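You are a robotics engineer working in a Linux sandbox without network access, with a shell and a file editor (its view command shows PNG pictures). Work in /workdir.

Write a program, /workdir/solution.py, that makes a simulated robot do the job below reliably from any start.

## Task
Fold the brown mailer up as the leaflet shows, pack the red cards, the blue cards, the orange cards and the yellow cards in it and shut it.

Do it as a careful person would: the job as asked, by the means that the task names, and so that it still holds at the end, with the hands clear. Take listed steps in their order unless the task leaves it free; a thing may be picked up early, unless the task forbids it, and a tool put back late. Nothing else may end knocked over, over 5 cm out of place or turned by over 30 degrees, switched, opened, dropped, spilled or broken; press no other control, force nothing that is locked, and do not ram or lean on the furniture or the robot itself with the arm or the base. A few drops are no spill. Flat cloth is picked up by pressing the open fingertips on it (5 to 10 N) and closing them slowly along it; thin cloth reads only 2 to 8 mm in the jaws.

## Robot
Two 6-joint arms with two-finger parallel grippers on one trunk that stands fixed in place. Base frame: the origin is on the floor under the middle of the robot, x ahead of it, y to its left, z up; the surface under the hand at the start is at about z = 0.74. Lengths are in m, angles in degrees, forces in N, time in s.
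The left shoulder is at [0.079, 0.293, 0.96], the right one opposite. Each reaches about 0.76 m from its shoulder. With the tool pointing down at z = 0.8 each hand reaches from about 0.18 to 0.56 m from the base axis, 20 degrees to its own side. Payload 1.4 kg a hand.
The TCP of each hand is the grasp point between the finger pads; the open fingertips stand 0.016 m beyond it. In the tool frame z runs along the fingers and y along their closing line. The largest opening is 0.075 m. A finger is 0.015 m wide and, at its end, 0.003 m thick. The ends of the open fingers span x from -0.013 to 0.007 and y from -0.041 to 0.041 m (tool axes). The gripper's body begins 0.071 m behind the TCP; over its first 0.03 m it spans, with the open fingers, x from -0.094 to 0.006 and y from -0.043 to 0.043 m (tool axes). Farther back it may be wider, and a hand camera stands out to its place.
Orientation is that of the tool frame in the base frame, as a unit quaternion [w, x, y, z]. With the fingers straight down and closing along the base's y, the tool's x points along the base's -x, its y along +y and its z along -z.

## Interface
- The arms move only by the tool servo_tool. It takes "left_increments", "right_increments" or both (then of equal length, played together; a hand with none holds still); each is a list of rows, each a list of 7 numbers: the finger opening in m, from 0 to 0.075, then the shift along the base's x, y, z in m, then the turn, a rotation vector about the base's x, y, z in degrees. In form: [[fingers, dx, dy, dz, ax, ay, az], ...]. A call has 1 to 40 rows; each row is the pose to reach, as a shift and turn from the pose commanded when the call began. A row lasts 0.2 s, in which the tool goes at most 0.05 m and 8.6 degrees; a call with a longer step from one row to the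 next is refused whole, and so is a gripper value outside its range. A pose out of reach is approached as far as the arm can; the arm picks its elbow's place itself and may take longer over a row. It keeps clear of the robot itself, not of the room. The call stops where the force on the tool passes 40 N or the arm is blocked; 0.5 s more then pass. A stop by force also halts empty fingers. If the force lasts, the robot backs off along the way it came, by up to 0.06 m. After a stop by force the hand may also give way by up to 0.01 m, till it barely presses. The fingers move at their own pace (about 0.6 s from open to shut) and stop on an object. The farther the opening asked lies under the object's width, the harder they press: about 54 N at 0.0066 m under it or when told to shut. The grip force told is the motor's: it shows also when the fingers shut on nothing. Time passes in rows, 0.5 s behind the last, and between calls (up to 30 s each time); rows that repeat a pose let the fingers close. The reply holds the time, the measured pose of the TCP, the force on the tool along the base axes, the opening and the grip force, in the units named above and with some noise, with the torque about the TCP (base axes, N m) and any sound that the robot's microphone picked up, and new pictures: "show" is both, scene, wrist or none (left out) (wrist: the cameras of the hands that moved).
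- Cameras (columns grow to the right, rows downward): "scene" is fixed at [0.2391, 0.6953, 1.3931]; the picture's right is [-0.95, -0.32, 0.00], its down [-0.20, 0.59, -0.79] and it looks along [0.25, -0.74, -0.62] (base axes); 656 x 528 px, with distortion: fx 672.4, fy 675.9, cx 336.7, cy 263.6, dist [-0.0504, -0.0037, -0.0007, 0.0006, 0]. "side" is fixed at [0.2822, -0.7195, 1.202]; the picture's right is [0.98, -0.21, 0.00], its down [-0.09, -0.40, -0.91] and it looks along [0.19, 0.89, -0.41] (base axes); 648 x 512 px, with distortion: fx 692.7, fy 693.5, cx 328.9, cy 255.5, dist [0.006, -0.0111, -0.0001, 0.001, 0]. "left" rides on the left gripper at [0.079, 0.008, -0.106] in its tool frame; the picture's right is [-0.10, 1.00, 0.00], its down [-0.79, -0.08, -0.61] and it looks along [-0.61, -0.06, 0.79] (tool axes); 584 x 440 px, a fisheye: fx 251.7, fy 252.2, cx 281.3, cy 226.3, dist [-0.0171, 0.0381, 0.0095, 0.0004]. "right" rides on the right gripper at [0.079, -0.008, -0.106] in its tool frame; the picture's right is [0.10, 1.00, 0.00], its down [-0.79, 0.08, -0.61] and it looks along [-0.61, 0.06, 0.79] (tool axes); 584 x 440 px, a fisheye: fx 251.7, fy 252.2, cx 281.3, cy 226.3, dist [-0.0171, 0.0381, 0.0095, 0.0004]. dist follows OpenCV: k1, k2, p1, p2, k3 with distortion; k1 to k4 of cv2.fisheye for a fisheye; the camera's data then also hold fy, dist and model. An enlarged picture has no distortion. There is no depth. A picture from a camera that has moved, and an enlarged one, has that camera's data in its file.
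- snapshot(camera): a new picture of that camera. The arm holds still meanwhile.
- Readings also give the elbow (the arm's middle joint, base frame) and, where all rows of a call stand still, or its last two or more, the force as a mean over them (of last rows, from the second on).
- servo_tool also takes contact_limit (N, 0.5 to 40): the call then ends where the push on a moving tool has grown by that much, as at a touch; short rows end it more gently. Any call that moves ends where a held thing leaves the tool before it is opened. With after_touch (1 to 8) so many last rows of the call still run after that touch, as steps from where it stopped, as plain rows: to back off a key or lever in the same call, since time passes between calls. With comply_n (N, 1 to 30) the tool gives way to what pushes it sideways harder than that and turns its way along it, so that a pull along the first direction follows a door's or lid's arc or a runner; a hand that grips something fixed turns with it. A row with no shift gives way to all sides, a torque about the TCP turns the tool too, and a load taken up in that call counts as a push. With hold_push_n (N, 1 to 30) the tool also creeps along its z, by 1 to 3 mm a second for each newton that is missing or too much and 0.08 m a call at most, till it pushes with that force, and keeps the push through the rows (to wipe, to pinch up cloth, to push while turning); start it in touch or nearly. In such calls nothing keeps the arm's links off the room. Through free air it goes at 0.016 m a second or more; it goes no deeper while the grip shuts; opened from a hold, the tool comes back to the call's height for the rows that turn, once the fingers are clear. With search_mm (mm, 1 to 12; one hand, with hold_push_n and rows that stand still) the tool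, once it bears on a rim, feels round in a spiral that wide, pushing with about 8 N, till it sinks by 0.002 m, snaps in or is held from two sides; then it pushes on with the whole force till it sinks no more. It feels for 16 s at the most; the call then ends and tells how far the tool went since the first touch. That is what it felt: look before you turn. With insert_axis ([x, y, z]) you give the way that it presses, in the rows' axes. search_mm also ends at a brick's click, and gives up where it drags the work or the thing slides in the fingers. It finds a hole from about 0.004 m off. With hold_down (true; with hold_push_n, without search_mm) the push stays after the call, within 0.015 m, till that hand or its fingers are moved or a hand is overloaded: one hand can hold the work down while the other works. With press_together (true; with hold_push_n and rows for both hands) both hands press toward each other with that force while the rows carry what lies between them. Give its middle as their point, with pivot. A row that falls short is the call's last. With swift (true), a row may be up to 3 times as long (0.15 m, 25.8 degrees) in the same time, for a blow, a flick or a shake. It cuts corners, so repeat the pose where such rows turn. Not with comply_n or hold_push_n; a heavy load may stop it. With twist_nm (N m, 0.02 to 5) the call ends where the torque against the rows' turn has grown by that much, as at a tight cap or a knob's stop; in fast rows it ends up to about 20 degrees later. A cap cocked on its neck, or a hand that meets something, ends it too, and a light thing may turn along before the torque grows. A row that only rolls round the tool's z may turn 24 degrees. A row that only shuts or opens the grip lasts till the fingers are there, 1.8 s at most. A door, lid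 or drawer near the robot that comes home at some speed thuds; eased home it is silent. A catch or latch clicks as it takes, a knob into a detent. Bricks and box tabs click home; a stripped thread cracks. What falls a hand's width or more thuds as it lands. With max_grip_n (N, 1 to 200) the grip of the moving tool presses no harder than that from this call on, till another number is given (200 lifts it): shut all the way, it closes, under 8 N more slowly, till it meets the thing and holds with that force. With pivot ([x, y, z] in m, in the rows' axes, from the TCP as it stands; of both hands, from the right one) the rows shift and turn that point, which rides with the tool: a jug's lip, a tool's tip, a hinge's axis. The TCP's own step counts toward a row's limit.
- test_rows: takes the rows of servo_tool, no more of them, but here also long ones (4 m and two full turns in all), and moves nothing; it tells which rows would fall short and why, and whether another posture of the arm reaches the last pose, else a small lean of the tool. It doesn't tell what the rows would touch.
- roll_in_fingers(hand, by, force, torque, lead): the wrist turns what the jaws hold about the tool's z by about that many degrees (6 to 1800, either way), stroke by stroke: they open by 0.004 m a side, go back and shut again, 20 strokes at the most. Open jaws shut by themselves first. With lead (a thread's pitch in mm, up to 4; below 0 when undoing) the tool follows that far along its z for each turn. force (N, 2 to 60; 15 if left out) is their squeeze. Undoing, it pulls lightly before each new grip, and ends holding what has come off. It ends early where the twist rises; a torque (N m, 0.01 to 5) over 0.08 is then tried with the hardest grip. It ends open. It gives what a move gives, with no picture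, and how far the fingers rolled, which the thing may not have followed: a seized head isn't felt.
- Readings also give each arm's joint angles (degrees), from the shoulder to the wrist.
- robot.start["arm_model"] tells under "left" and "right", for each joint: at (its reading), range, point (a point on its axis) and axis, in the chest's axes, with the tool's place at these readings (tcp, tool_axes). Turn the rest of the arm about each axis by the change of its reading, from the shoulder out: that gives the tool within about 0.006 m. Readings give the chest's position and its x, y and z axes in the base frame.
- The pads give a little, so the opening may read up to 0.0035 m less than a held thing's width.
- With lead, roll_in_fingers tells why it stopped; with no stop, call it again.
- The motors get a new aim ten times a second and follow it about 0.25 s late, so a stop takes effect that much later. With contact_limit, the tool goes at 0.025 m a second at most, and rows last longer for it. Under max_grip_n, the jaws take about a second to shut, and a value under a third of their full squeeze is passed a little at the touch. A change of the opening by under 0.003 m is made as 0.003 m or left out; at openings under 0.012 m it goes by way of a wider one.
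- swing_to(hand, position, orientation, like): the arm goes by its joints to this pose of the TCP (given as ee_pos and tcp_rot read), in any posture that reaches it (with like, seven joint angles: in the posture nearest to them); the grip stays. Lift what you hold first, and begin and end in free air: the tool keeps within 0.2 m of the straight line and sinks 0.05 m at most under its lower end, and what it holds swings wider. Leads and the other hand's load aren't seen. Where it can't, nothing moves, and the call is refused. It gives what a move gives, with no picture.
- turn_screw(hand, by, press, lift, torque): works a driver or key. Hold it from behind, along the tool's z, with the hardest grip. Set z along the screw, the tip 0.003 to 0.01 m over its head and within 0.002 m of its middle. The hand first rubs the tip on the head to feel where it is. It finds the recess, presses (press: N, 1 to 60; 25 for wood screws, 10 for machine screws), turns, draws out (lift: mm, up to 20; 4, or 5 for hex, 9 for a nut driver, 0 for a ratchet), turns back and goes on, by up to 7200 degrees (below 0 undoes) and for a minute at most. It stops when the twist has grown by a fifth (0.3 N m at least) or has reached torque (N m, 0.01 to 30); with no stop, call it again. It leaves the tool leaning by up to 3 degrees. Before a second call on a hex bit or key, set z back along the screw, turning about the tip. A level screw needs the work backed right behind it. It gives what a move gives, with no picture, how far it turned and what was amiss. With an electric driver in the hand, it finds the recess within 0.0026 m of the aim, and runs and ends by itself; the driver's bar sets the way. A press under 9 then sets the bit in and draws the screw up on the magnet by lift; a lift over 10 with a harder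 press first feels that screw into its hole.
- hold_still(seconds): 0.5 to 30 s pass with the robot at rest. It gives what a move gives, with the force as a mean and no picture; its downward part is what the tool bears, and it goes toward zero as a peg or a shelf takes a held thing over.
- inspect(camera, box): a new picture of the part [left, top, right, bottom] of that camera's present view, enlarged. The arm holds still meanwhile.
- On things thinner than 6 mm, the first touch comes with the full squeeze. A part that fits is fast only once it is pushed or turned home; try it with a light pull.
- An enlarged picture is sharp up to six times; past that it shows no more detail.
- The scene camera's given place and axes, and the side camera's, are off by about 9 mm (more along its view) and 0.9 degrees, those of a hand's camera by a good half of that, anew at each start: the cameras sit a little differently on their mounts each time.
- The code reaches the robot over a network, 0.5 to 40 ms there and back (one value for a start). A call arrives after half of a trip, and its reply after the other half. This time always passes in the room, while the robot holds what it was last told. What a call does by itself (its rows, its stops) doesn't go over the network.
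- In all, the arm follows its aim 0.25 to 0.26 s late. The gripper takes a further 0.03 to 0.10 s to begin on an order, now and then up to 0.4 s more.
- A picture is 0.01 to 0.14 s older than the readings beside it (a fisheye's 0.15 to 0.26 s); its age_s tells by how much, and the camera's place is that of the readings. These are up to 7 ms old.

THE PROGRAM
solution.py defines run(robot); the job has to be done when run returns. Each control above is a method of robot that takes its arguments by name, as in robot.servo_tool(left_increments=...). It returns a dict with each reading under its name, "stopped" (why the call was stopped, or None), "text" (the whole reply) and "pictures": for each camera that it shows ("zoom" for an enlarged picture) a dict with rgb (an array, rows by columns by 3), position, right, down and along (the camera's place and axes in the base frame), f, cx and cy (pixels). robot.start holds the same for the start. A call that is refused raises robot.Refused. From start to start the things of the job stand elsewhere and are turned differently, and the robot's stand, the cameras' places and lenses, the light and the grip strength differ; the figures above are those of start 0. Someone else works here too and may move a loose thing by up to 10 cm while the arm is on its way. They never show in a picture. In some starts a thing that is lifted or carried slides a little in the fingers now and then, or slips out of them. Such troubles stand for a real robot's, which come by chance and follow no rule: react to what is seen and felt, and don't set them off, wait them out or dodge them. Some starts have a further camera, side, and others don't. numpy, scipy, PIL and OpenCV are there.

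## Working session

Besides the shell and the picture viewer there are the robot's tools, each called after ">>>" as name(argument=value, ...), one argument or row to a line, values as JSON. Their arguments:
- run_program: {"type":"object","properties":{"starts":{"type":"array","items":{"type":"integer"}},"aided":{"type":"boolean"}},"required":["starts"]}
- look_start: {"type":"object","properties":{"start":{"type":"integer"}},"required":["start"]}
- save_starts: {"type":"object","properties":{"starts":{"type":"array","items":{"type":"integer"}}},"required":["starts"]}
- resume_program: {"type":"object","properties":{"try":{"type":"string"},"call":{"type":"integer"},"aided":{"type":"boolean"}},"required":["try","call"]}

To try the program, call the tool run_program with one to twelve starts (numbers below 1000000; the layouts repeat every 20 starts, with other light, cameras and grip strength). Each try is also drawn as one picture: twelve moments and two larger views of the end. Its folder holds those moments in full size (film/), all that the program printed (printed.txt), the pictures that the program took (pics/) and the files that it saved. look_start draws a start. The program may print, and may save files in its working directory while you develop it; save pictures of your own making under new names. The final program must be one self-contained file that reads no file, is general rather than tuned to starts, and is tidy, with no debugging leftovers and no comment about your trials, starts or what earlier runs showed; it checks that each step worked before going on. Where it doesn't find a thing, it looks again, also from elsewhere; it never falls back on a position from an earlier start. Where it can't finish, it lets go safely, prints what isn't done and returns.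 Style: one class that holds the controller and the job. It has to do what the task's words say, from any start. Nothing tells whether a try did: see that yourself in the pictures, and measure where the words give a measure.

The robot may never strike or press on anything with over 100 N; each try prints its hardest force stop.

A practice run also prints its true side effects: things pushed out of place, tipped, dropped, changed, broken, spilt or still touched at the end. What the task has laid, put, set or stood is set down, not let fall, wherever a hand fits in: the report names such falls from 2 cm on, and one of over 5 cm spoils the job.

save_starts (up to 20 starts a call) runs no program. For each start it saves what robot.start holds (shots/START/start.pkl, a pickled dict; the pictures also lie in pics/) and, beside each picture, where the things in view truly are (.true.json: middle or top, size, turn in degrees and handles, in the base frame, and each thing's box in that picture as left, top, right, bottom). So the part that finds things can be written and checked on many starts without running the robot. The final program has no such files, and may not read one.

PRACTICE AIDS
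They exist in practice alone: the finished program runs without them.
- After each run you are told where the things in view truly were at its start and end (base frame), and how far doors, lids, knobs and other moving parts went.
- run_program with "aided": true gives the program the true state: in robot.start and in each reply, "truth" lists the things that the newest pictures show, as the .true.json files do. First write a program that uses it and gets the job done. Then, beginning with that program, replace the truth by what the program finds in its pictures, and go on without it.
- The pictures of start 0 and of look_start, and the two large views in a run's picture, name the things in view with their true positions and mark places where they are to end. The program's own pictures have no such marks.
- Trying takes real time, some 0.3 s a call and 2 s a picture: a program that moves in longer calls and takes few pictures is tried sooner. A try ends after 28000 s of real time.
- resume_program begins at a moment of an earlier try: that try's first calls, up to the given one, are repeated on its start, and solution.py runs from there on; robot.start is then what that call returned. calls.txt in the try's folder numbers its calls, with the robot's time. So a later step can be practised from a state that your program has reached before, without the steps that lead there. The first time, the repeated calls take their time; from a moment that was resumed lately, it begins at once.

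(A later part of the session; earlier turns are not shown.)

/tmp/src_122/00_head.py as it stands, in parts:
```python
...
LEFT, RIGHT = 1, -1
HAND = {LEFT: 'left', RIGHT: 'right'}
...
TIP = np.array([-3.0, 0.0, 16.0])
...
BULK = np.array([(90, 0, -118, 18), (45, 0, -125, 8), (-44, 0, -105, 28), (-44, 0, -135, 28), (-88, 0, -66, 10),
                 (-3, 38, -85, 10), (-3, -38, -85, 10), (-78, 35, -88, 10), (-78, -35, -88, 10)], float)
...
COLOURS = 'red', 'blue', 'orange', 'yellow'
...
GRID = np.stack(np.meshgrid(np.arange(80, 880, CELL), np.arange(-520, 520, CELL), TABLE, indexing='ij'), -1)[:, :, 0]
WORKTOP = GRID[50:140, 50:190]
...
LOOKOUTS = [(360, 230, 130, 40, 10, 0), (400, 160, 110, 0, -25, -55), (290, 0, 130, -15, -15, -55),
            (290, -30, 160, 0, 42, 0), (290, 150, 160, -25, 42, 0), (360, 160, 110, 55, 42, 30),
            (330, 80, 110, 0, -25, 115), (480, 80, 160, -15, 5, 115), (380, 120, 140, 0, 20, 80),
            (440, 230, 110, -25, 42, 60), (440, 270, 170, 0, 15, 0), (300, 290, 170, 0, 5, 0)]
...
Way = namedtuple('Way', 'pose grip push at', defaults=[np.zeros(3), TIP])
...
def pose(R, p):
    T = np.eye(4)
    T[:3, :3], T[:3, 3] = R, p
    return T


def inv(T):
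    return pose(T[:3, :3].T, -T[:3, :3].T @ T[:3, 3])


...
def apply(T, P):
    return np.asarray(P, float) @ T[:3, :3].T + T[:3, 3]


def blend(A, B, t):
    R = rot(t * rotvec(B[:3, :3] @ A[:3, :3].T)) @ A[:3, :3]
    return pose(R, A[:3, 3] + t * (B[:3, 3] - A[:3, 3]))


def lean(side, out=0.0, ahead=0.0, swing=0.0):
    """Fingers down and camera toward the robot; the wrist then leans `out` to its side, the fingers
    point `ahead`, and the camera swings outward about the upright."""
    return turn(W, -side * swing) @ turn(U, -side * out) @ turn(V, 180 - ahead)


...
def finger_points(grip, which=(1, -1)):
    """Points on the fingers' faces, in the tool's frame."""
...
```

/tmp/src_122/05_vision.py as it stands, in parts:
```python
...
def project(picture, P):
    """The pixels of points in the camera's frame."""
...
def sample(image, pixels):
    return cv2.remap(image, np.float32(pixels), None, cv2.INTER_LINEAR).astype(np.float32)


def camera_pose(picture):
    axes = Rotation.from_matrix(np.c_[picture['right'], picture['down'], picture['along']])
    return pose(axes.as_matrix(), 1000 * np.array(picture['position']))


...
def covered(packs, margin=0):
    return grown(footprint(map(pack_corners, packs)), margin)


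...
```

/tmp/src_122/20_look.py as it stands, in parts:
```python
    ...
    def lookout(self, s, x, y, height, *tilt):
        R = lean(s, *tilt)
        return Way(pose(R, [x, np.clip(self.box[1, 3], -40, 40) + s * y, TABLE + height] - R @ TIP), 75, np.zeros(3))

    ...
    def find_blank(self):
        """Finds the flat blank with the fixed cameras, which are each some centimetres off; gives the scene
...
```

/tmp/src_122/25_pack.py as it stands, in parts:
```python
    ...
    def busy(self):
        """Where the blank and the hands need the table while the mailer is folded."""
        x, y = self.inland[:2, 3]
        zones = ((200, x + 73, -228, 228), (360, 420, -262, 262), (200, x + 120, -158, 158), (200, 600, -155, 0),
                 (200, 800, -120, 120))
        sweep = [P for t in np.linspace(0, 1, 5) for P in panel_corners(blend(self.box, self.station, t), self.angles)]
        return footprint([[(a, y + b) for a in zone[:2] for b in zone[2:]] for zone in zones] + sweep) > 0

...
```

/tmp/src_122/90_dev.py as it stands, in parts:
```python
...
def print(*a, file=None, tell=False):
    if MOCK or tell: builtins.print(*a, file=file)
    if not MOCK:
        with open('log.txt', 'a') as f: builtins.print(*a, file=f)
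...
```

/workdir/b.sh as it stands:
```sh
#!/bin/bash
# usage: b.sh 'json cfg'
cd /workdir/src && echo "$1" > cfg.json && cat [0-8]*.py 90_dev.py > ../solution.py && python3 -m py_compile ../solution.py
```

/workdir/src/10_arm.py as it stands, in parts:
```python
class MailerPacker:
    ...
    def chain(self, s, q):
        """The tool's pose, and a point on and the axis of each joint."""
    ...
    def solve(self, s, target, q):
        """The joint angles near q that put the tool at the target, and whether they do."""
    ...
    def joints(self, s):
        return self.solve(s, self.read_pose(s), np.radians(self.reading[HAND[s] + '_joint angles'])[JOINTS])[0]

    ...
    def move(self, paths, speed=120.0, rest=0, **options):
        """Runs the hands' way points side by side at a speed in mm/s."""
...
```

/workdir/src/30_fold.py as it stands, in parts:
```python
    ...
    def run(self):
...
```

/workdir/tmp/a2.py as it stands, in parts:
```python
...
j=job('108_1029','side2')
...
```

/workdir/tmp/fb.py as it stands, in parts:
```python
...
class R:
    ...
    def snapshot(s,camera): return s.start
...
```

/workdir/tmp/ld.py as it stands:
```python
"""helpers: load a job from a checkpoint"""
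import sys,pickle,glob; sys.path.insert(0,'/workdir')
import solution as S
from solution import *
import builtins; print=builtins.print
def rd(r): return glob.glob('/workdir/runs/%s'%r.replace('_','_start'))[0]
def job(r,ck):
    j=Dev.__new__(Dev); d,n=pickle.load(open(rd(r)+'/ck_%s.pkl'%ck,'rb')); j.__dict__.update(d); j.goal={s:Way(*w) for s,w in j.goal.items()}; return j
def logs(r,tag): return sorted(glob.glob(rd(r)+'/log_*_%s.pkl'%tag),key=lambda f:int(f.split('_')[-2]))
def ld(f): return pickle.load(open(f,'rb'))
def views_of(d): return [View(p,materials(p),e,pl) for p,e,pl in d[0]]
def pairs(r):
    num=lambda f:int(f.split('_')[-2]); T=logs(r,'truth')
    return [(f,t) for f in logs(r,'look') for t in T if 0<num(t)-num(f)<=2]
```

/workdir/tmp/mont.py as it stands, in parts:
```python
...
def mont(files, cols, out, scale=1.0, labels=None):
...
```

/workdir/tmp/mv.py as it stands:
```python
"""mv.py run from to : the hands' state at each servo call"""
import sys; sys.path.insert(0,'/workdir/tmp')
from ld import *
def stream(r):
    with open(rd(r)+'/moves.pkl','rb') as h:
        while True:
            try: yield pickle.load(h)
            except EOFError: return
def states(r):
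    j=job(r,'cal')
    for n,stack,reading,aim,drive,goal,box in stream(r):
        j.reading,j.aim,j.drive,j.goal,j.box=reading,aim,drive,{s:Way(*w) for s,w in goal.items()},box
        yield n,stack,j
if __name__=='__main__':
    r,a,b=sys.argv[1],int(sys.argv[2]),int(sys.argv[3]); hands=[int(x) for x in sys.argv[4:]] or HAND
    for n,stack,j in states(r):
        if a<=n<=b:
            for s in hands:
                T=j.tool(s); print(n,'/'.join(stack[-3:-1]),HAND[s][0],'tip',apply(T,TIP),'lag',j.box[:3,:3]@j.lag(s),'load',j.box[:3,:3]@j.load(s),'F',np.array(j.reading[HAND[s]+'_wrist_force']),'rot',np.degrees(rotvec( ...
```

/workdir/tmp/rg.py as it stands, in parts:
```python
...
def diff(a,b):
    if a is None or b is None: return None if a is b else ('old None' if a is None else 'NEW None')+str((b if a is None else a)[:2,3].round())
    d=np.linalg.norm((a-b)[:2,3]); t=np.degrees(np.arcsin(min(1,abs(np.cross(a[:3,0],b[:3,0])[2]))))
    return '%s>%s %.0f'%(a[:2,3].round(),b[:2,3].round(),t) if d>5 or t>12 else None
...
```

View /workdir/tmp/m1.png

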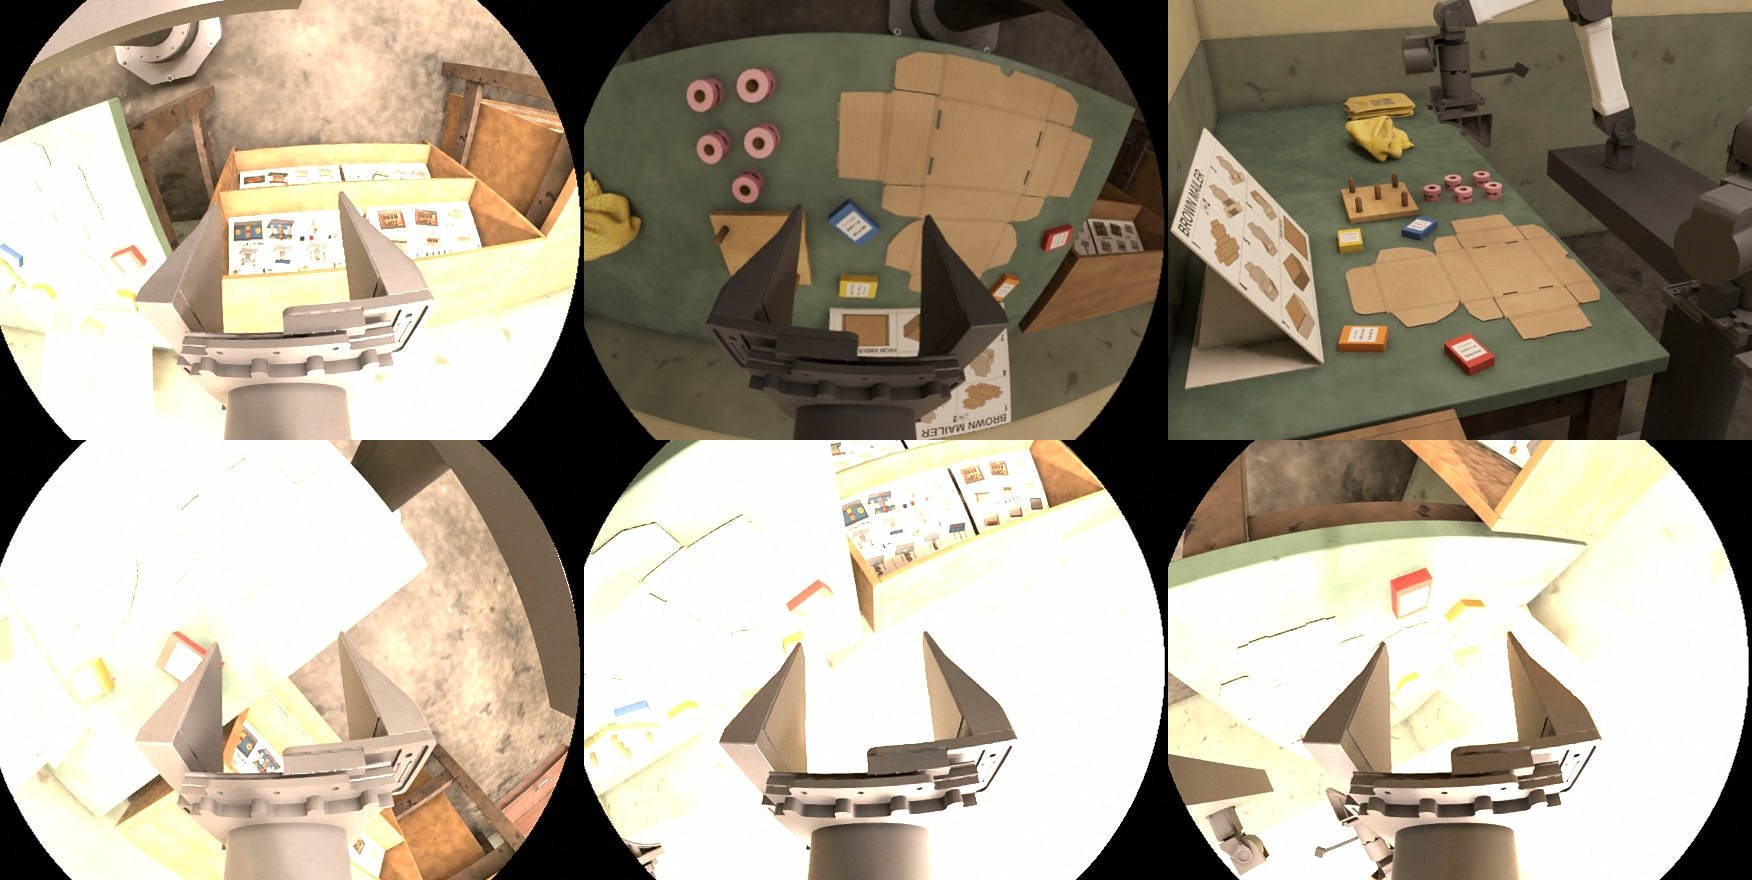

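```bash
cd /workdir && cp src/x1.txt /tmp/x1_old.txt; cat > src/x1.txt <<'E'
j.find_blank()
j.move({s: j.lookout(s, *LOOKOUTS[-1]) for s in HAND})
j.move({LEFT: j.lookout(LEFT, *LOOKOUTS[3])}, rest=1)
a=j.robot.snapshot(camera='left')['pictures']['left']
cv2.imwrite('a0.png',a['rgb'][...,::-1])
for i,b in enumerate(([0,0,583,439],[100,20,480,300],[200,60,380,200])):
    z=j.robot.inspect(camera='left',box=b)['pictures']['zoom']
    cv2.imwrite('a%d.png'%(i+1),z['rgb'][...,::-1]); print({k:v for k,v in z.items() if k!='rgb'},z['rgb'].shape,z['rgb'].mean(),tell=True)
j.robot.hold_still(seconds=30)
a=j.robot.snapshot(camera='left')['pictures']['left']; print(a['rgb'].mean(),tell=True)
E
./b.sh '{"truth":0,"steps":["<x1.txt"]}'; ls shots | wc -l; ls shots | tr '\n' ' '
```

```text
100
0 1 10 1000 1001 1002 1003 1004 1005 1006 1007 1008 1009 1010 1011 1012 1013 1014 1015 1016 1017 1018 1019 1020 1021 1022 1023 1024 1025 1026 1027 1028 1029 1030 1031 1032 1033 1034 1035 1036 1037 1038 1039 1040 1041 1042 1043 1044 1045 1046 1047 1048 1049 1050 1051 1052 1053 1054 1055 1056 1057 1058 1059 1060 1061 1062 1063 1064 1065 1066 1067 1068 1069 1070 1071 1072 1073 1074 1075 1076 1077 1078 11 113 12 13 14 15 16 17 18 19 2 3 4 5 6 7 8 9 
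```

>>> run_program(
  starts=[238],
)

```text
start 238: the program ran to its end; ended at 37 s after 10 calls; force stops 0; side effects: none; picture: runs/123_start238/film.png
truly, at the start (base frame, m): brown mailer middle [0.359, -0.143, 0.741], turned -91.0 degrees; red cards middle [0.512, 0.086, 0.749], turned 16.0 degrees; brown mailer inside top [0.363, -0.143, 0.743], turned -91.0 degrees; blue cards middle [0.488, -0.334, 0.749], turned -45.0 degrees; orange cards middle [0.655, 0.003, 0.749], turned 72.0 degrees; yellow cards middle [0.632, -0.323, 0.749], turned 176.0 degrees; brown mailer right inner wall middle [0.357, -0.33, 0.741], turned to 0.0 degrees (shut 90.0, open 0.0); brown mailer right wall top middle [0.358, -0.298, 0.741], turned to 0.0 degrees (shut 90.0, open 0.0); brown mailer right outer wall middle [0.358, -0.266, 0.741], turned to 0.0 degrees (shut 90.0, open 0.0); pink ticket roll middle [0.356, -0.458, 0.755], turned -40.0 degrees; brown mailer right front ear middle [0.266, -0.261, 0.741], turned to -0.0 degrees (shut 90.0, open 0.0); brown mailer right back ear middle [0.45, -0.263, 0.741], turned to 0.0 degrees (shut 90.0, open 0.0); pink ticket roll middle [0.284, -0.46, 0.755], turned -90.0 degrees; pink ticket roll middle [0.422, -0.488, 0.755], turned 10.0 degrees; pink ticket roll middle [0.36, -0.532, 0.755], turned -15.0 degrees; pink ticket roll middle [0.288, -0.533, 0.755], turned -65.0 degrees
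truly, at the end (base frame, m): brown mailer middle [0.359, -0.143, 0.741], turned -91.0 degrees; red cards middle [0.512, 0.086, 0.749], turned 16.0 degrees; brown mailer inside top [0.363, -0.143, 0.743], turned -91.0 degrees; blue cards middle [0.488, -0.334, 0.749], turned -45.0 degrees; orange cards middle [0.655, 0.003, 0.749], turned 72.0 degrees; yellow cards middle [0.632, -0.323, 0.749], turned 176.0 degrees; brown mailer left front ear middle [0.268, -0.024, 0.741], turned to -0.0 degrees (shut 90.0, open 0.0); brown mailer front wall middle [0.266, -0.142, 0.741], turned to 0.0 degrees (shut 90.0, open 0.0); brown mailer right inner wall middle [0.357, -0.33, 0.741], turned to 0.0 degrees (shut 90.0, open 0.0); brown mailer left outer wall middle [0.36, -0.021, 0.741], turned to 0.0 degrees (shut 90.0, open 0.0); brown mailer right wall top middle [0.358, -0.298, 0.741], turned to 0.0 degrees (shut 90.0, open 0.0); brown mailer right front ear middle [0.266, -0.261, 0.741], turned to -0.0 degrees (shut 90.0, open 0.0); brown mailer right outer wall middle [0.358, -0.266, 0.741], turned to 0.0 degrees (shut 90.0, open 0.0); brown mailer left wall top middle [0.36, 0.012, 0.741], turned to 0.0 degrees (shut 90.0, open 0.0); pink ticket roll middle [0.284, -0.46, 0.755], turned -90.0 degrees; brown mailer left inner wall middle [0.361, 0.043, 0.741], turned to 0.0 degrees (shut 90.0, open 0.0)
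truly, parts that move: brown mailer right inner wall turns from 90 (shut) to 0 (open) degrees: 0 at the start, 0 to 0 on the way, 0 at the end; brown mailer right wall top turns from 90 (shut) to 0 (open) degrees: 0 at the start, 0 to 0 on the way, 0 at the end; brown mailer right outer wall turns from 90 (shut) to 0 (open) degrees: 0 at the start, 0 to 0 on the way, 0 at the end; brown mailer right front ear turns from 90 (shut) to 0 (open) degrees: -0 at the start, -0 to -0 on the way, -0 at the end; brown mailer right back ear turns from 90 (shut) to 0 (open) degrees: 0 at the start, 0 to 0 on the way, 0 at the end; brown mailer front wall turns from 90 (shut) to 0 (open) degrees: 0 at the start, 0 to 0 on the way, 0 at the end; brown mailer left front ear turns from 90 (shut) to 0 (open) degrees: -0 at the start, -0 to -0 on the way, -0 at the end; brown mailer left outer wall turns from 90 (shut) to 0 (open) degrees: 0 at the start, 0 to 0 on the way, 0 at the end
{'position': array([ 0.1, -0.1,  0.9]), 'right': array([0.1, 1. , 0. ]), 'down': array([ 0.2, -0.1,  1. ]), 'along': array([ 1. , -0.1, -0.2]), 'f': 136.2, 'cx': 291.8, 'cy': 291.8, 'age_s': 0.199} (584, 584, 3) 200.8089209201226
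{'position': array([ 0.1, -0.1,  0.9]), 'right': array([0.1, 1. , 0. ]), 'down': array([ 0.2, -0.1,  1. ]), 'along': array([ 1. , -0.1, -0.2]), 'f': 237.6, 'cx': 272.1, 'cy': 408.0, 'age_s': 0.182} (584, 584, 3) 214.76778300337776
{'position': array([ 0.1, -0.1,  0.9]), 'right': array([0.1, 1. , 0. ]), 'down': array([ 0.2, -0.1,  1. ]), 'along': array([ 1. , -0.1, -0.2]), 'f': 660.8, 'cx': 260.8, 'cy': 598.2, 'age_s': 0.189} (584, 584, 3) 243.390534105836
198.02586005603985
END call 10 t 37
```

```bash
cd /workdir && cat > tmp/c3.py <<'E'
import sys; sys.path.insert(0,'tmp')
from ld import *
import os
seen={}
for f in glob.glob('shots/*/start.pkl'): seen[int(f.split('/')[1])]=f
for f in glob.glob('runs/*/log_000_start.pkl'): seen.setdefault(int(f.split('/')[1].split('start')[1].split('_')[0]),f)
rows=[]
for n,f in sorted(seen.items()):
    st=ld(f); r=[]
    for k in ('left','right','scene'):
        p=st['pictures'][k]; px=project(p,apply(inv(camera_pose(p)),WORKTOP)); v=sample(p['rgb'],px).reshape(-1,3); v=v[v.sum(1)>0]
        r.append((100*(p['rgb'][...,0]>250).mean(),p['rgb'].mean()))
    rows.append((n,n%20,r,st['left_ee_pos'][1],st['right_ee_pos'][1]))
print(len(rows))
for n,l,r,a,b in sorted(rows,key=lambda x:-max(x[2][0][0],x[2][1][0]))[:24]: print(n,l,np.round(r).tolist(),a,b)
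import collections
d=collections.defaultdict(list)
for n,l,r,a,b in rows: d[l].append((round(r[0][1]),round(a,2)))
for l in sorted(d): print(l,d[l])
E
python3 tmp/c3.py
```

```text
188
238 18 [[47.0, 184.0], [0.0, 76.0], [0.0, 93.0]] 0.4002 -0.3367
3 3 [[2.0, 93.0], [10.0, 112.0], [0.0, 78.0]] 0.4297 -0.4921
1031 11 [[9.0, 110.0], [0.0, 91.0], [0.0, 112.0]] 0.5006 -0.1051
1061 1 [[9.0, 131.0], [0.0, 102.0], [0.0, 112.0]] 0.1676 -0.4721
39 19 [[0.0, 85.0], [7.0, 117.0], [0.0, 108.0]] 0.1755 -0.508
200 0 [[6.0, 121.0], [0.0, 100.0], [1.0, 112.0]] 0.1617 -0.4525
222 2 [[6.0, 102.0], [0.0, 96.0], [1.0, 99.0]] 0.4921 -0.4842
59 19 [[0.0, 90.0], [5.0, 123.0], [0.0, 105.0]] 0.5387 -0.1602
1039 19 [[4.0, 121.0], [0.0, 89.0], [0.0, 98.0]] 0.1637 -0.1293
35 15 [[0.0, 108.0], [4.0, 123.0], [0.0, 116.0]] 0.2858 -0.0116
1044 4 [[0.0, 85.0], [4.0, 105.0], [0.0, 100.0]] 0.4422 -0.4815
1074 14 [[0.0, 79.0], [4.0, 94.0], [0.0, 99.0]] 0.4597 -0.5294
232 12 [[2.0, 117.0], [3.0, 111.0], [0.0, 104.0]] 0.2069 -0.4982
1055 15 [[3.0, 105.0], [0.0, 78.0], [0.0, 96.0]] 0.2198 -0.4438
61 1 [[0.0, 87.0], [3.0, 101.0], [0.0, 97.0]] 0.5132 -0.4726
1000 0 [[3.0, 123.0], [0.0, 100.0], [11.0, 136.0]] 0.162 -0.1434
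1072 12 [[0.0, 65.0], [3.0, 93.0], [0.0, 102.0]] 0.4819 -0.4985
1063 3 [[0.0, 91.0], [3.0, 100.0], [0.0, 102.0]] 0.4279 -0.4927
45 5 [[3.0, 108.0], [0.0, 100.0], [0.0, 115.0]] 0.5253 -0.4641
119 19 [[0.0, 87.0], [3.0, 105.0], [0.0, 94.0]] 0.2184 -0.1065
1041 1 [[2.0, 92.0], [0.0, 90.0], [0.0, 95.0]] 0.5133 -0.1568
1066 6 [[2.0, 107.0], [0.0, 98.0], [0.0, 104.0]] 0.1912 -0.4499
1077 17 [[0.0, 101.0], [2.0, 105.0], [0.0, 118.0]] 0.2496 -0.4372
29 9 [[2.0, 97.0], [0.0, 83.0], [0.0, 92.0]] 0.449 -0.166
0 [(94, 0.17), (92, 0.47), (82, 0.53), (121, 0.16), (90, 0.47), (123, 0.16), (90, 0.53), (105, 0.17), (87, 0.47)]
1 [(98, 0.17), (67, 0.46), (87, 0.51), (92, 0.45), (102, 0.45), (95, 0.16), (97, 0.51), (89, 0.51), (92, 0.51), (131, 0.17)]
2 [(73, 0.49), (94, 0.13), (80, 0.44), (102, 0.49), (96, 0.44), (87, 0.49), (79, 0.44), (74, 0.44)]
3 [(93, 0.43), (74, 0.43), (73, 0.48), (103, 0.11), (87, 0.1), (74, 0.48), (108, 0.1), (91, 0.43)]
4 [(81, 0.44), (88, 0.08), (80, 0.44), (96, 0.09), (100, 0.08), (91, 0.06), (85, 0.44), (98, 0.44)]
5 [(85, 0.52), (108, 0.53), (96, 0.14), (92, 0.46), (94, 0.15), (99, 0.16), (81, 0.46)]
6 [(86, 0.15), (97, 0.18), (85, 0.54), (94, 0.19), (101, 0.47), (91, 0.21), (104, 0.18), (107, 0.19)]
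7 [(88, 0.16), (103, 0.13), (83, 0.46), (106, 0.12), (101, 0.13), (79, 0.52), (105, 0.13), (77, 0.46), (78, 0.12), (105, 0.12)]
8 [(95, 0.22), (98, 0.14), (105, 0.21), (98, 0.16), (97, 0.15), (105, 0.18), (90, 0.13)]
9 [(92, 0.45), (97, 0.45), (83, 0.45), (81, 0.51), (83, 0.45), (96, 0.51), (86, 0.45), (94, 0.45), (86, 0.51), (79, 0.45)]
10 [(94, 0.23), (87, 0.25), (102, 0.24), (98, 0.5), (109, 0.24), (108, 0.2), (72, 0.5), (115, 0.22), (94, 0.26)]
11 [(87, 0.5), (87, 0.5), (89, 0.23), (101, 0.23), (78, 0.5), (74, 0.49), (80, 0.5), (110, 0.5), (97, 0.19), (95, 0.5)]
12 [(95, 0.55), (89, 0.48), (119, 0.22), (81, 0.48), (99, 0.2), (82, 0.18), (117, 0.21), (79, 0.48), (93, 0.55), (101, 0.22), (103, 0.55), (65, 0.48)]
13 [(74, 0.48), (91, 0.55), (97, 0.18), (102, 0.21), (89, 0.2), (94, 0.18), (85, 0.25), (110, 0.21), (73, 0.48), (94, 0.2)]
14 [(83, 0.46), (97, 0.52), (80, 0.46), (91, 0.46), (80, 0.46), (94, 0.46), (80, 0.52), (84, 0.52), (90, 0.46), (79, 0.46)]
15 [(105, 0.3), (108, 0.29), (83, 0.24), (87, 0.27), (85, 0.27), (106, 0.22), (71, 0.26), (105, 0.23), (105, 0.22), (80, 0.29)]
16 [(98, 0.12), (99, 0.1), (98, 0.08), (94, 0.13), (113, 0.12), (79, 0.51), (102, 0.11), (73, 0.51), (91, 0.45)]
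17 [(72, 0.56), (106, 0.23), (93, 0.56), (95, 0.56), (89, 0.22), (93, 0.24), (91, 0.49), (91, 0.56), (88, 0.22), (86, 0.21), (90, 0.49), (101, 0.25)]
18 [(83, 0.4), (78, 0.4), (74, 0.44), (87, 0.4), (89, 0.44), (90, 0.4), (184, 0.4), (90, 0.4), (88, 0.4), (91, 0.4), (77, 0.44)]
19 [(83, 0.47), (85, 0.18), (90, 0.54), (96, 0.17), (87, 0.22), (85, 0.47), (106, 0.47), (81, 0.47), (121, 0.16), (82, 0.47)]
```

```bash
cd /workdir && cat tmp/pm.py; grep -n "red" runs/122_start232/log.txt | head -20; python3 tmp/mv.py 122_232 515 523 1; python3 tmp/pm.py 3 1 122_232:513 122_232:515 122_232:518 122_232:523 122_232:525
```

```text
"""pm.py cols scale run:call ... : montage of zooms from several runs"""
import sys,glob; sys.path.insert(0,'/workdir/tmp'); from mont import mont
L=[a.split(':') for a in sys.argv[3:]]
mont([glob.glob('/workdir/runs/%s'%r.replace('_','_start'))[0]+'/z%s.jpg'%c for r,c in L],int(sys.argv[1]),'/workdir/tmp/m1.png',float(sys.argv[2]),sys.argv[3:])
61:NOTE 473 ['stopped in row 6 (left hand): the held thing left the tool; the commanded pose is now the measured one']
73:NOTE 504 ['heard: click, click', 'stopped in row 6 (right hand): the held thing left the tool; the commanded pose is now the measured one']
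79:plan red [709.6 249.4] [643.3 204.6] ((0, 38, 20), -5)
80:WARN moved red [710. 249.] [762. 258.] #518
81:drag red
82:WARN moved red [643. 205.] [792. 268.] #525
94:SETBACK 675 j.pack_all() the red cards are not in the mailer
516 drag_pack/make_room l tip [381.5 230.3 890.4] lag [-1.5 -1.2 -0.4] load [-0.1 -0.2 -0. ] F [0.1 0.1 0. ] rot [-0.  -0.2 -0.1] q [  5.   5. 118.  42.  75. -41.] op 75.0
517 shift_pack/drag_pack l tip [689.7 246.5 793.3] lag [2.  0.1 3.2] load [-86.1   0.8  88. ] F [-3.7 -0.3 -0.3] rot [0.2 0.2 0.2] q [  0.  70.  41.  36.  81. -14.] op 0.0
519 drag_pack/drag l tip [707.4 258.1 768.3] lag [54.4 -1.2  3.4] load [-8.6 -0.7  9.9] F [ 0.9 -1.   0.1] rot [ 0.2 -0.6  0.2] q [ -1.  79.  28.  39.  81. -15.] op 0.0
520 drag_pack/drag l tip [639.6 211.6 744.4] lag [ 3.1 -8.6 17.3] load [ 19.5   3.3 -14.9] F [5.7 0.7 2.5] rot [1.6 2.2 1.1] q [  5.  61.  69.  19.  86. -10.] op 0.0
521 drag_pack/drag l tip [643.  205.4 788.6] lag [-0.3 -2.3  3. ] load [  6.3  -3.1 -17.4] F [-0.1 -0.1 -1. ] rot [ 0.1 -0.2  0.2] q [  5.  56.  70.  20.  84. -10.] op 0.0
522 look/park l tip [382.  230.4 889.2] lag [-2.   0.3  0.8] load [ 53.5 -10.7 -67.2] F [ 1.8 -0.8 -0.8] rot [ 0.1 -0.4 -0.1] q [  5.   5. 118.  42.  75. -41.] op 75.0[ WARN:0@0.009] global loadsave.cpp:275 findDecoder imread_('/workdir/runs/122_start232/z513.jpg'): can't open/read file: check file path/integrity
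[ WARN:0@0.009] global loadsave.cpp:275 findDecoder imread_('/workdir/runs/122_start232/z515.jpg'): can't open/read file: check file path/integrity
[ WARN:0@0.009] global loadsave.cpp:275 findDecoder imread_('/workdir/runs/122_start232/z518.jpg'): can't open/read file: check file path/integrity
[ WARN:0@0.009] global loadsave.cpp:275 findDecoder imread_('/workdir/runs/122_start232/z523.jpg'): can't open/read file: check file path/integrity
[ WARN:0@0.010] global loadsave.cpp:275 findDecoder imread_('/workdir/runs/122_start232/z525.jpg'): can't open/read file: check file path/integrity
```

View /workdir/tmp/m1.png

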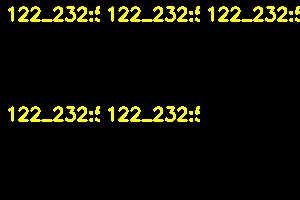

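```bash
cd /workdir && ls runs/122_start232/pics | wc -l; ls runs/122_start232/pics | tail -5; sed -n 510,527p runs/122_start232/calls.txt | cut -c1-150; ls runs/122_start232/log_5*; cat tmp/mont.py
```

```text
362
712_left.png
713_right.json
713_right.png
714_scene.json
714_scene.png
510 1051.1 s servo_tool
511 1053.2 s servo_tool
512 1057.0 s servo_tool
513 1057.0 s snapshot
514 1057.0 s snapshot
515 1057.1 s snapshot
516 1060.2 s servo_tool
517 1063.5 s servo_tool
518 1063.5 s snapshot
519 1071.6 s servo_tool
520 1076.0 s servo_tool
521 1078.0 s servo_tool
522 1080.9 s servo_tool
523 1080.9 s snapshot
524 1080.9 s snapshot
525 1081.0 s snapshot
526 1095.2 s servo_tool
527 1098.3 s servo_tool
runs/122_start232/log_515_look.pkl
runs/122_start232/log_525_look.pkl
runs/122_start232/log_528_inside.pkl
runs/122_start232/log_555_look.pkl
runs/122_start232/log_558_inside.pkl
runs/122_start232/log_585_look.pkl
runs/122_start232/log_588_inside.pkl
import sys, cv2, numpy as np
def mont(files, cols, out, scale=1.0, labels=None):
    ims=[]
    for i,f in enumerate(files):
        im=cv2.imread(f) if isinstance(f,str) else f
        if im is None: im=np.zeros((100,100,3),np.uint8)
        if scale!=1: im=cv2.resize(im,None,fx=scale,fy=scale,interpolation=cv2.INTER_AREA)
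        im=im.copy()
        if labels is not None: cv2.putText(im,str(labels[i]),(5,20),cv2.FONT_HERSHEY_SIMPLEX,0.6,(0,255,255),2)
        ims.append(im)
    h=max(i.shape[0] for i in ims); w=max(i.shape[1] for i in ims)
    rows=(len(ims)+cols-1)//cols
    M=np.zeros((rows*h,cols*w,3),np.uint8)
    for k,im in enumerate(ims):
        M[(k//cols)*h:(k//cols)*h+im.shape[0],(k%cols)*w:(k%cols)*w+im.shape[1]]=im
    cv2.imwrite(out,M)
if __name__=='__main__':
    mont(sys.argv[4:],int(sys.argv[2]),sys.argv[1],float(sys.argv[3]),[f.split('/')[-1][:-4] for f in sys.argv[4:]])
```

```bash
cd /workdir && cat > tmp/pc.py <<'E'
"""pc.py cols scale run call call ... : montage of the program's own pictures by call number"""
import sys,glob; sys.path.insert(0,'/workdir/tmp'); from mont import mont
def files(r):
    d=glob.glob('/workdir/runs/%s'%r.replace('_','_start'))[0]
    calls=[int(l.split()[0]) for l in open(d+'/calls.txt') if l.split()[-1] in('snapshot','inspect')]
    P=sorted((f for f in glob.glob(d+'/pics/*.png') if not f.split('/')[-1].startswith('000_')),key=lambda f:int(f.split('/')[-1].split('_')[0]))
    return dict(zip(calls[::-1],P[::-1]))
if __name__=='__main__':
    F=files(sys.argv[3]); C=[int(c) for c in sys.argv[4:]]
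    mont([F[c] for c in C],int(sys.argv[1]),'/workdir/tmp/m1.png',float(sys.argv[2]),['%d %s'%(c,F[c].split('_')[-1][:-4]) for c in C])
E
python3 tmp/pc.py 3 1 122_232 513 515 518 523 525
```

```text
(no output)
```

View /workdir/tmp/m1.png

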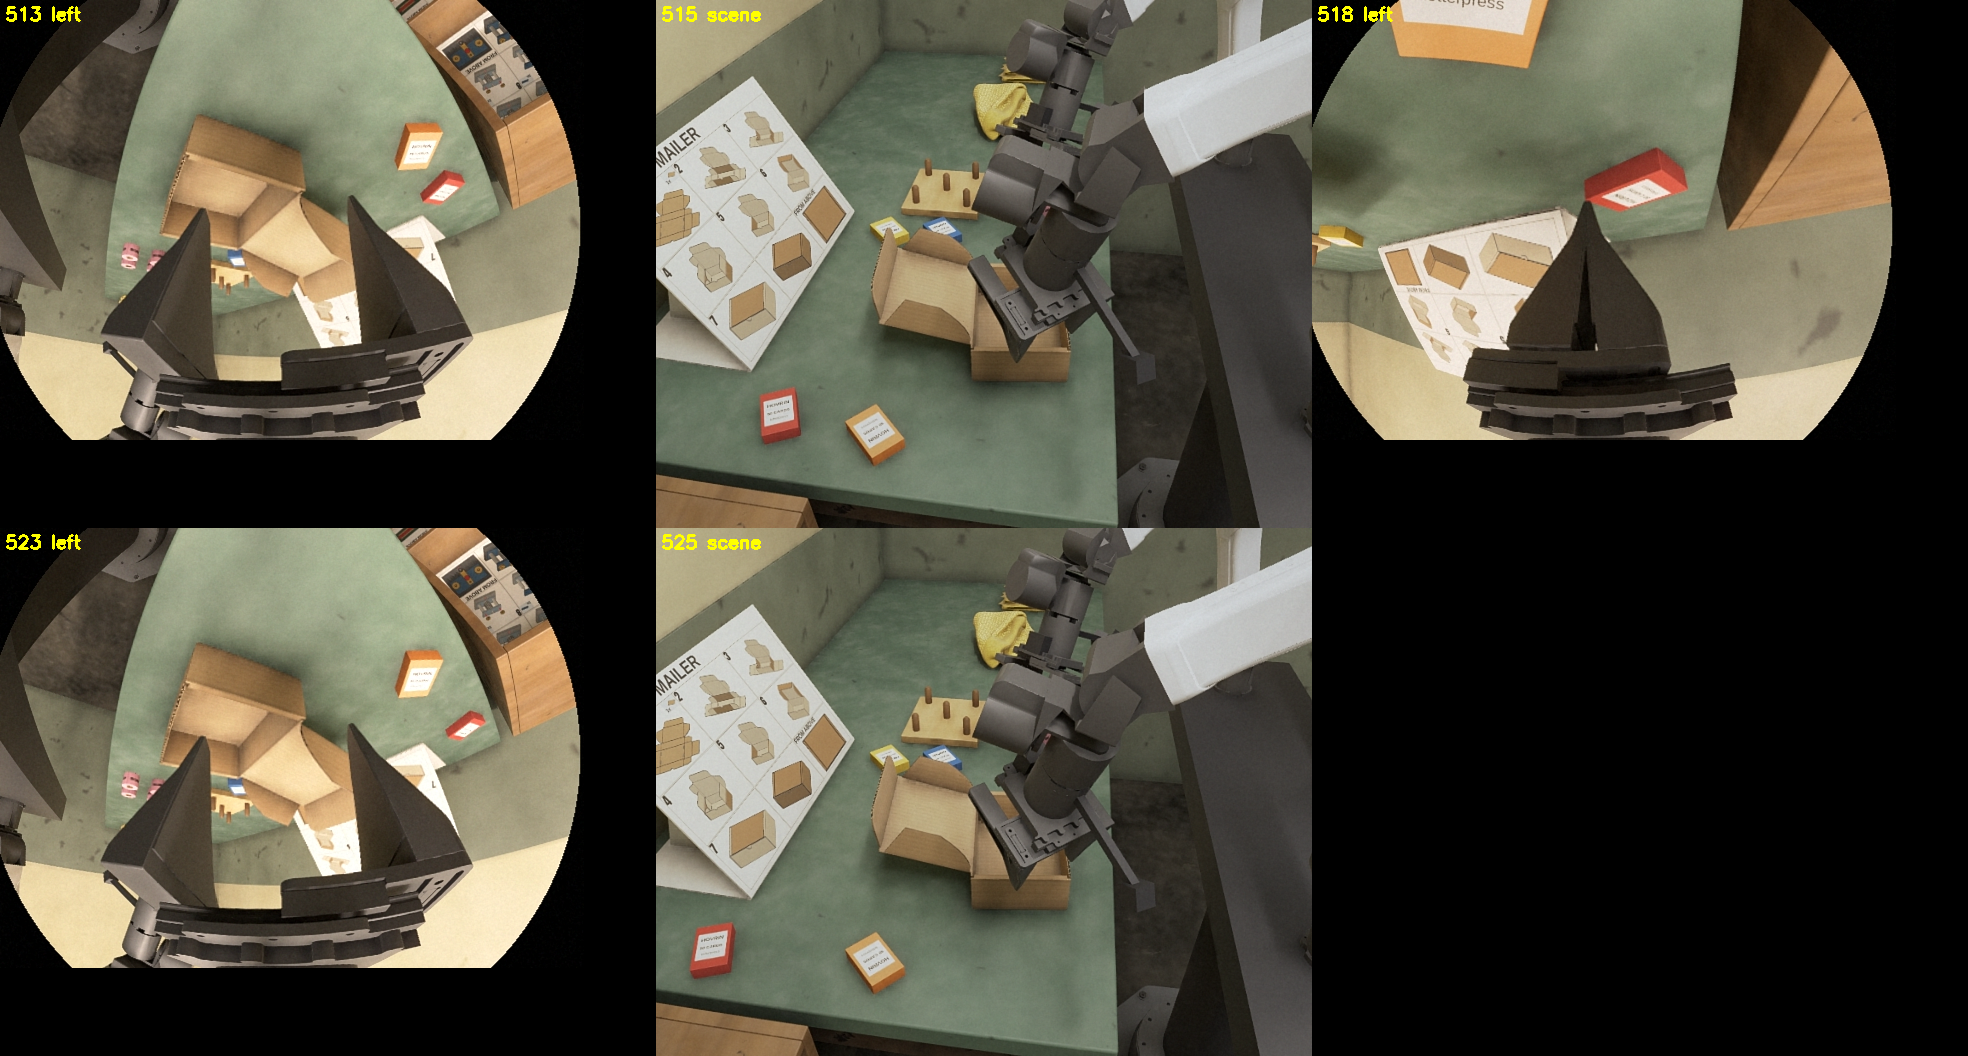

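```bash
cd /workdir && cat > tmp/c4.py <<'E'
import sys; sys.path.insert(0,'tmp')
from ld import *
j=job('122_232','side2'); j.goal={s:Way(*w) for s,w in j.goal.items()}
print(np.degrees(j.arm[1]['range']).round().tolist()); 
T,P,A=j.chain(1,j.joints(1)); print(P, np.linalg.norm(np.diff(P,axis=0),axis=1), apply(inv(T),P))
print(j.stand.round(3))
for tilt in [(0,a,0) for a in (30,38,41,45,50,53)]+[(-a,0,90) for a in (38,50,60,70)]+[(a,0,-90) for a in (38,50,60,70)]:
    q=j.joints(1); out={}
    R0=lean(1,0,25,0)
    for t in np.linspace(0,1,8):
        R=blend(pose(R0,np.zeros(3)),pose(lean(1,*tilt),np.zeros(3)),t)[:3,:3]; q,ok=j.solve(1,pose(R,np.array([550,268,755])-R@TIP),q)
    for x in range(550,900,2):
        q,ok=j.solve(1,pose(R,np.array([x,268,755])-R@TIP),q)
        if not ok: break
        for m in (40,30,20):
            if np.degrees(q[2])>m: out[m]=x
        last=x,np.degrees(q).round()
    Tt=pose(R,np.array([x,268,755])-R@TIP); B=apply(Tt,BULK[:,:3])
    print(tilt,out,last,'bulk',(B[:,2]-BULK[:,3]).min().round()-740, 'fing',apply(Tt,finger_points(0))[:,2].min().round()-740)
E
python3 tmp/c4.py
```

```text
[[-148.0, 173.0], [-88.0, 118.0], [2.0, 175.0], [-88.0, 88.0], [2.0, 178.0], [-118.0, 118.0]]
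[[  60.   300.1  919.1]
 [  79.9  298.4  960. ]
 [ 102.8  296.4 1223. ]
 [ 340.7  275.8 1141.6]
 [ 397.8  270.9 1080.4]
 [ 367.9  264.2 1037.2]] [ 45.5 264.  252.2  83.8  52.9] [[ 217.7 -201.6 -101.1]
 [ 189.1 -188.9 -134.2]
 [  78.  -179.2 -373.5]
 [ -56.7  -14.8 -237.7]
 [ -73.9   25.7 -166.3]
 [ -44.    -0.  -131. ]]
[[ 1.  -0.  -0.  16.8]
 [-0.   1.  -0.   0.6]
 [ 0.   0.   1.  -3.5]
 [ 0.   0.   0.   1. ]]
(0, 30, 0) {40: 672, 30: 680, 20: 684} (686, array([ 3., 83., 19., 48., 92.,  3.])) bulk 67.0 fing 12.0
(0, 38, 0) {40: 706, 30: 714, 20: 718} (720, array([ 3., 85., 18., 39., 92.,  3.])) bulk 45.0 fing 11.0
(0, 41, 0) {40: 718, 30: 726, 20: 730} (732, array([ 3., 86., 18., 35., 92.,  2.])) bulk 37.0 fing 11.0
(0, 45, 0) {40: 734, 30: 742, 20: 746} (748, array([ 3., 90., 12., 33., 92.,  2.])) bulk 26.0 fing 10.0
(0, 50, 0) {40: 750, 30: 760, 20: 764} (766, array([ 3., 93., 10., 27., 92.,  2.])) bulk 12.0 fing 10.0
(0, 53, 0) {40: 760, 30: 768, 20: 774} (776, array([ 3., 94.,  9., 24., 92.,  2.])) bulk 3.0 fing 10.0
(-38, 0, 90) {40: 734, 30: 744, 20: 748} (750, array([  7.,  92.,   9.,  40.,  94., -84.])) bulk 61.0 fing 13.0
(-50, 0, 90) {40: 772, 30: 780, 20: 784} (786, array([  7.,  92.,  18.,  20.,  95., -85.])) bulk 41.0 fing 13.0
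(-60, 0, 90) {40: 794, 30: 802, 20: 806} (808, array([  7.,  99.,  14.,   8.,  96., -86.])) bulk 23.0 fing 13.0
(-70, 0, 90) {40: 804, 30: 812, 20: 818} (820, array([  7., 106.,   8.,  -4.,  97., -88.])) bulk 4.0 fing 13.0
(38, 0, -90) {40: 740, 30: 748, 20: 752} (754, array([-1., 90., 14., 38., 89., 89.])) bulk 61.0 fing 13.0
(50, 0, -90) {40: 776, 30: 784, 20: 790} (790, array([-1., 91., 21., 18., 89., 89.])) bulk 41.0 fing 13.0
(60, 0, -90) {40: 798, 30: 806, 20: 810} (812, array([-1., 96., 18.,  5., 89., 90.])) bulk 23.0 fing 13.0
(70, 0, -90) {40: 808, 30: 818, 20: 822} (824, array([ -1., 104.,  12.,  -6.,  89.,  90.])) bulk 4.0 fing 13.0
```

```bash
cd /workdir && for r in runs/1*_start{6,46,106,226,246}; do [ -f $r/log.txt ] && echo $r && grep -E "^shift|^plan|crowding|High" $r/log.txt | cut -c1-110; done; cat > tmp/mp.py <<'E'
"""mp.py run... : map at the cal checkpoint"""
import sys; sys.path.insert(0,'tmp')
from ld import *
from mont import mont
ims=[]
for r in sys.argv[1:]:
    j=job(r,'cal'); im=np.zeros(GRID.shape[:2]+(3,),np.uint8); im[j.table]=(60,110,60); im[j.busy()]+=np.uint8((40,40,90)); im[j.ground>0]=200
    for c,col in zip(COLOURS,((0,0,255),(255,0,0),(0,140,255),(0,255,255))): im[covered([j.packs[c]])]=col
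    ims.append(cv2.resize(im[::-1,::-1],None,fx=2.4,fy=2.4,interpolation=cv2.INTER_NEAREST)); print(r,j.near[:2,3],j.inland[:2,3],j.box[:2,3])
for r in sys.argv[1:]: ims.append(cv2.imread(rd(r)+'/pics/000_scene.png') if glob.glob(rd(r)+'/pics/000_scene.png') else ld(logs(r,'start')[0])['pictures']['scene']['rgb'][...,::-1])
mont(ims,len(sys.argv)-1,'tmp/m1.png')
E
python3 tmp/mp.py 122_246 $(ls -d runs/1*_start226 | tail -1 | sed 's/runs.//;s/start//')
```

```text
runs/121_start226
shift orange [546.2 224.7] [560. 232.] 0.0 26
shift red [433.  248.7] [640. 248.] 0.0 26
shift blue [ 381.2 -215.7] [ 432. -128.] 0.0 26
runs/122_start246
shift red [433.1 247.9] [512. 288.] 0.0 26
shift blue [ 380.5 -218.7] [ 408. -496.] -15.0 74
122_246 [275.  32.] [395.  32.] [269.8  24.2]
121_226 [275.  76.] [395.  76.] [270.4  24.9]
```

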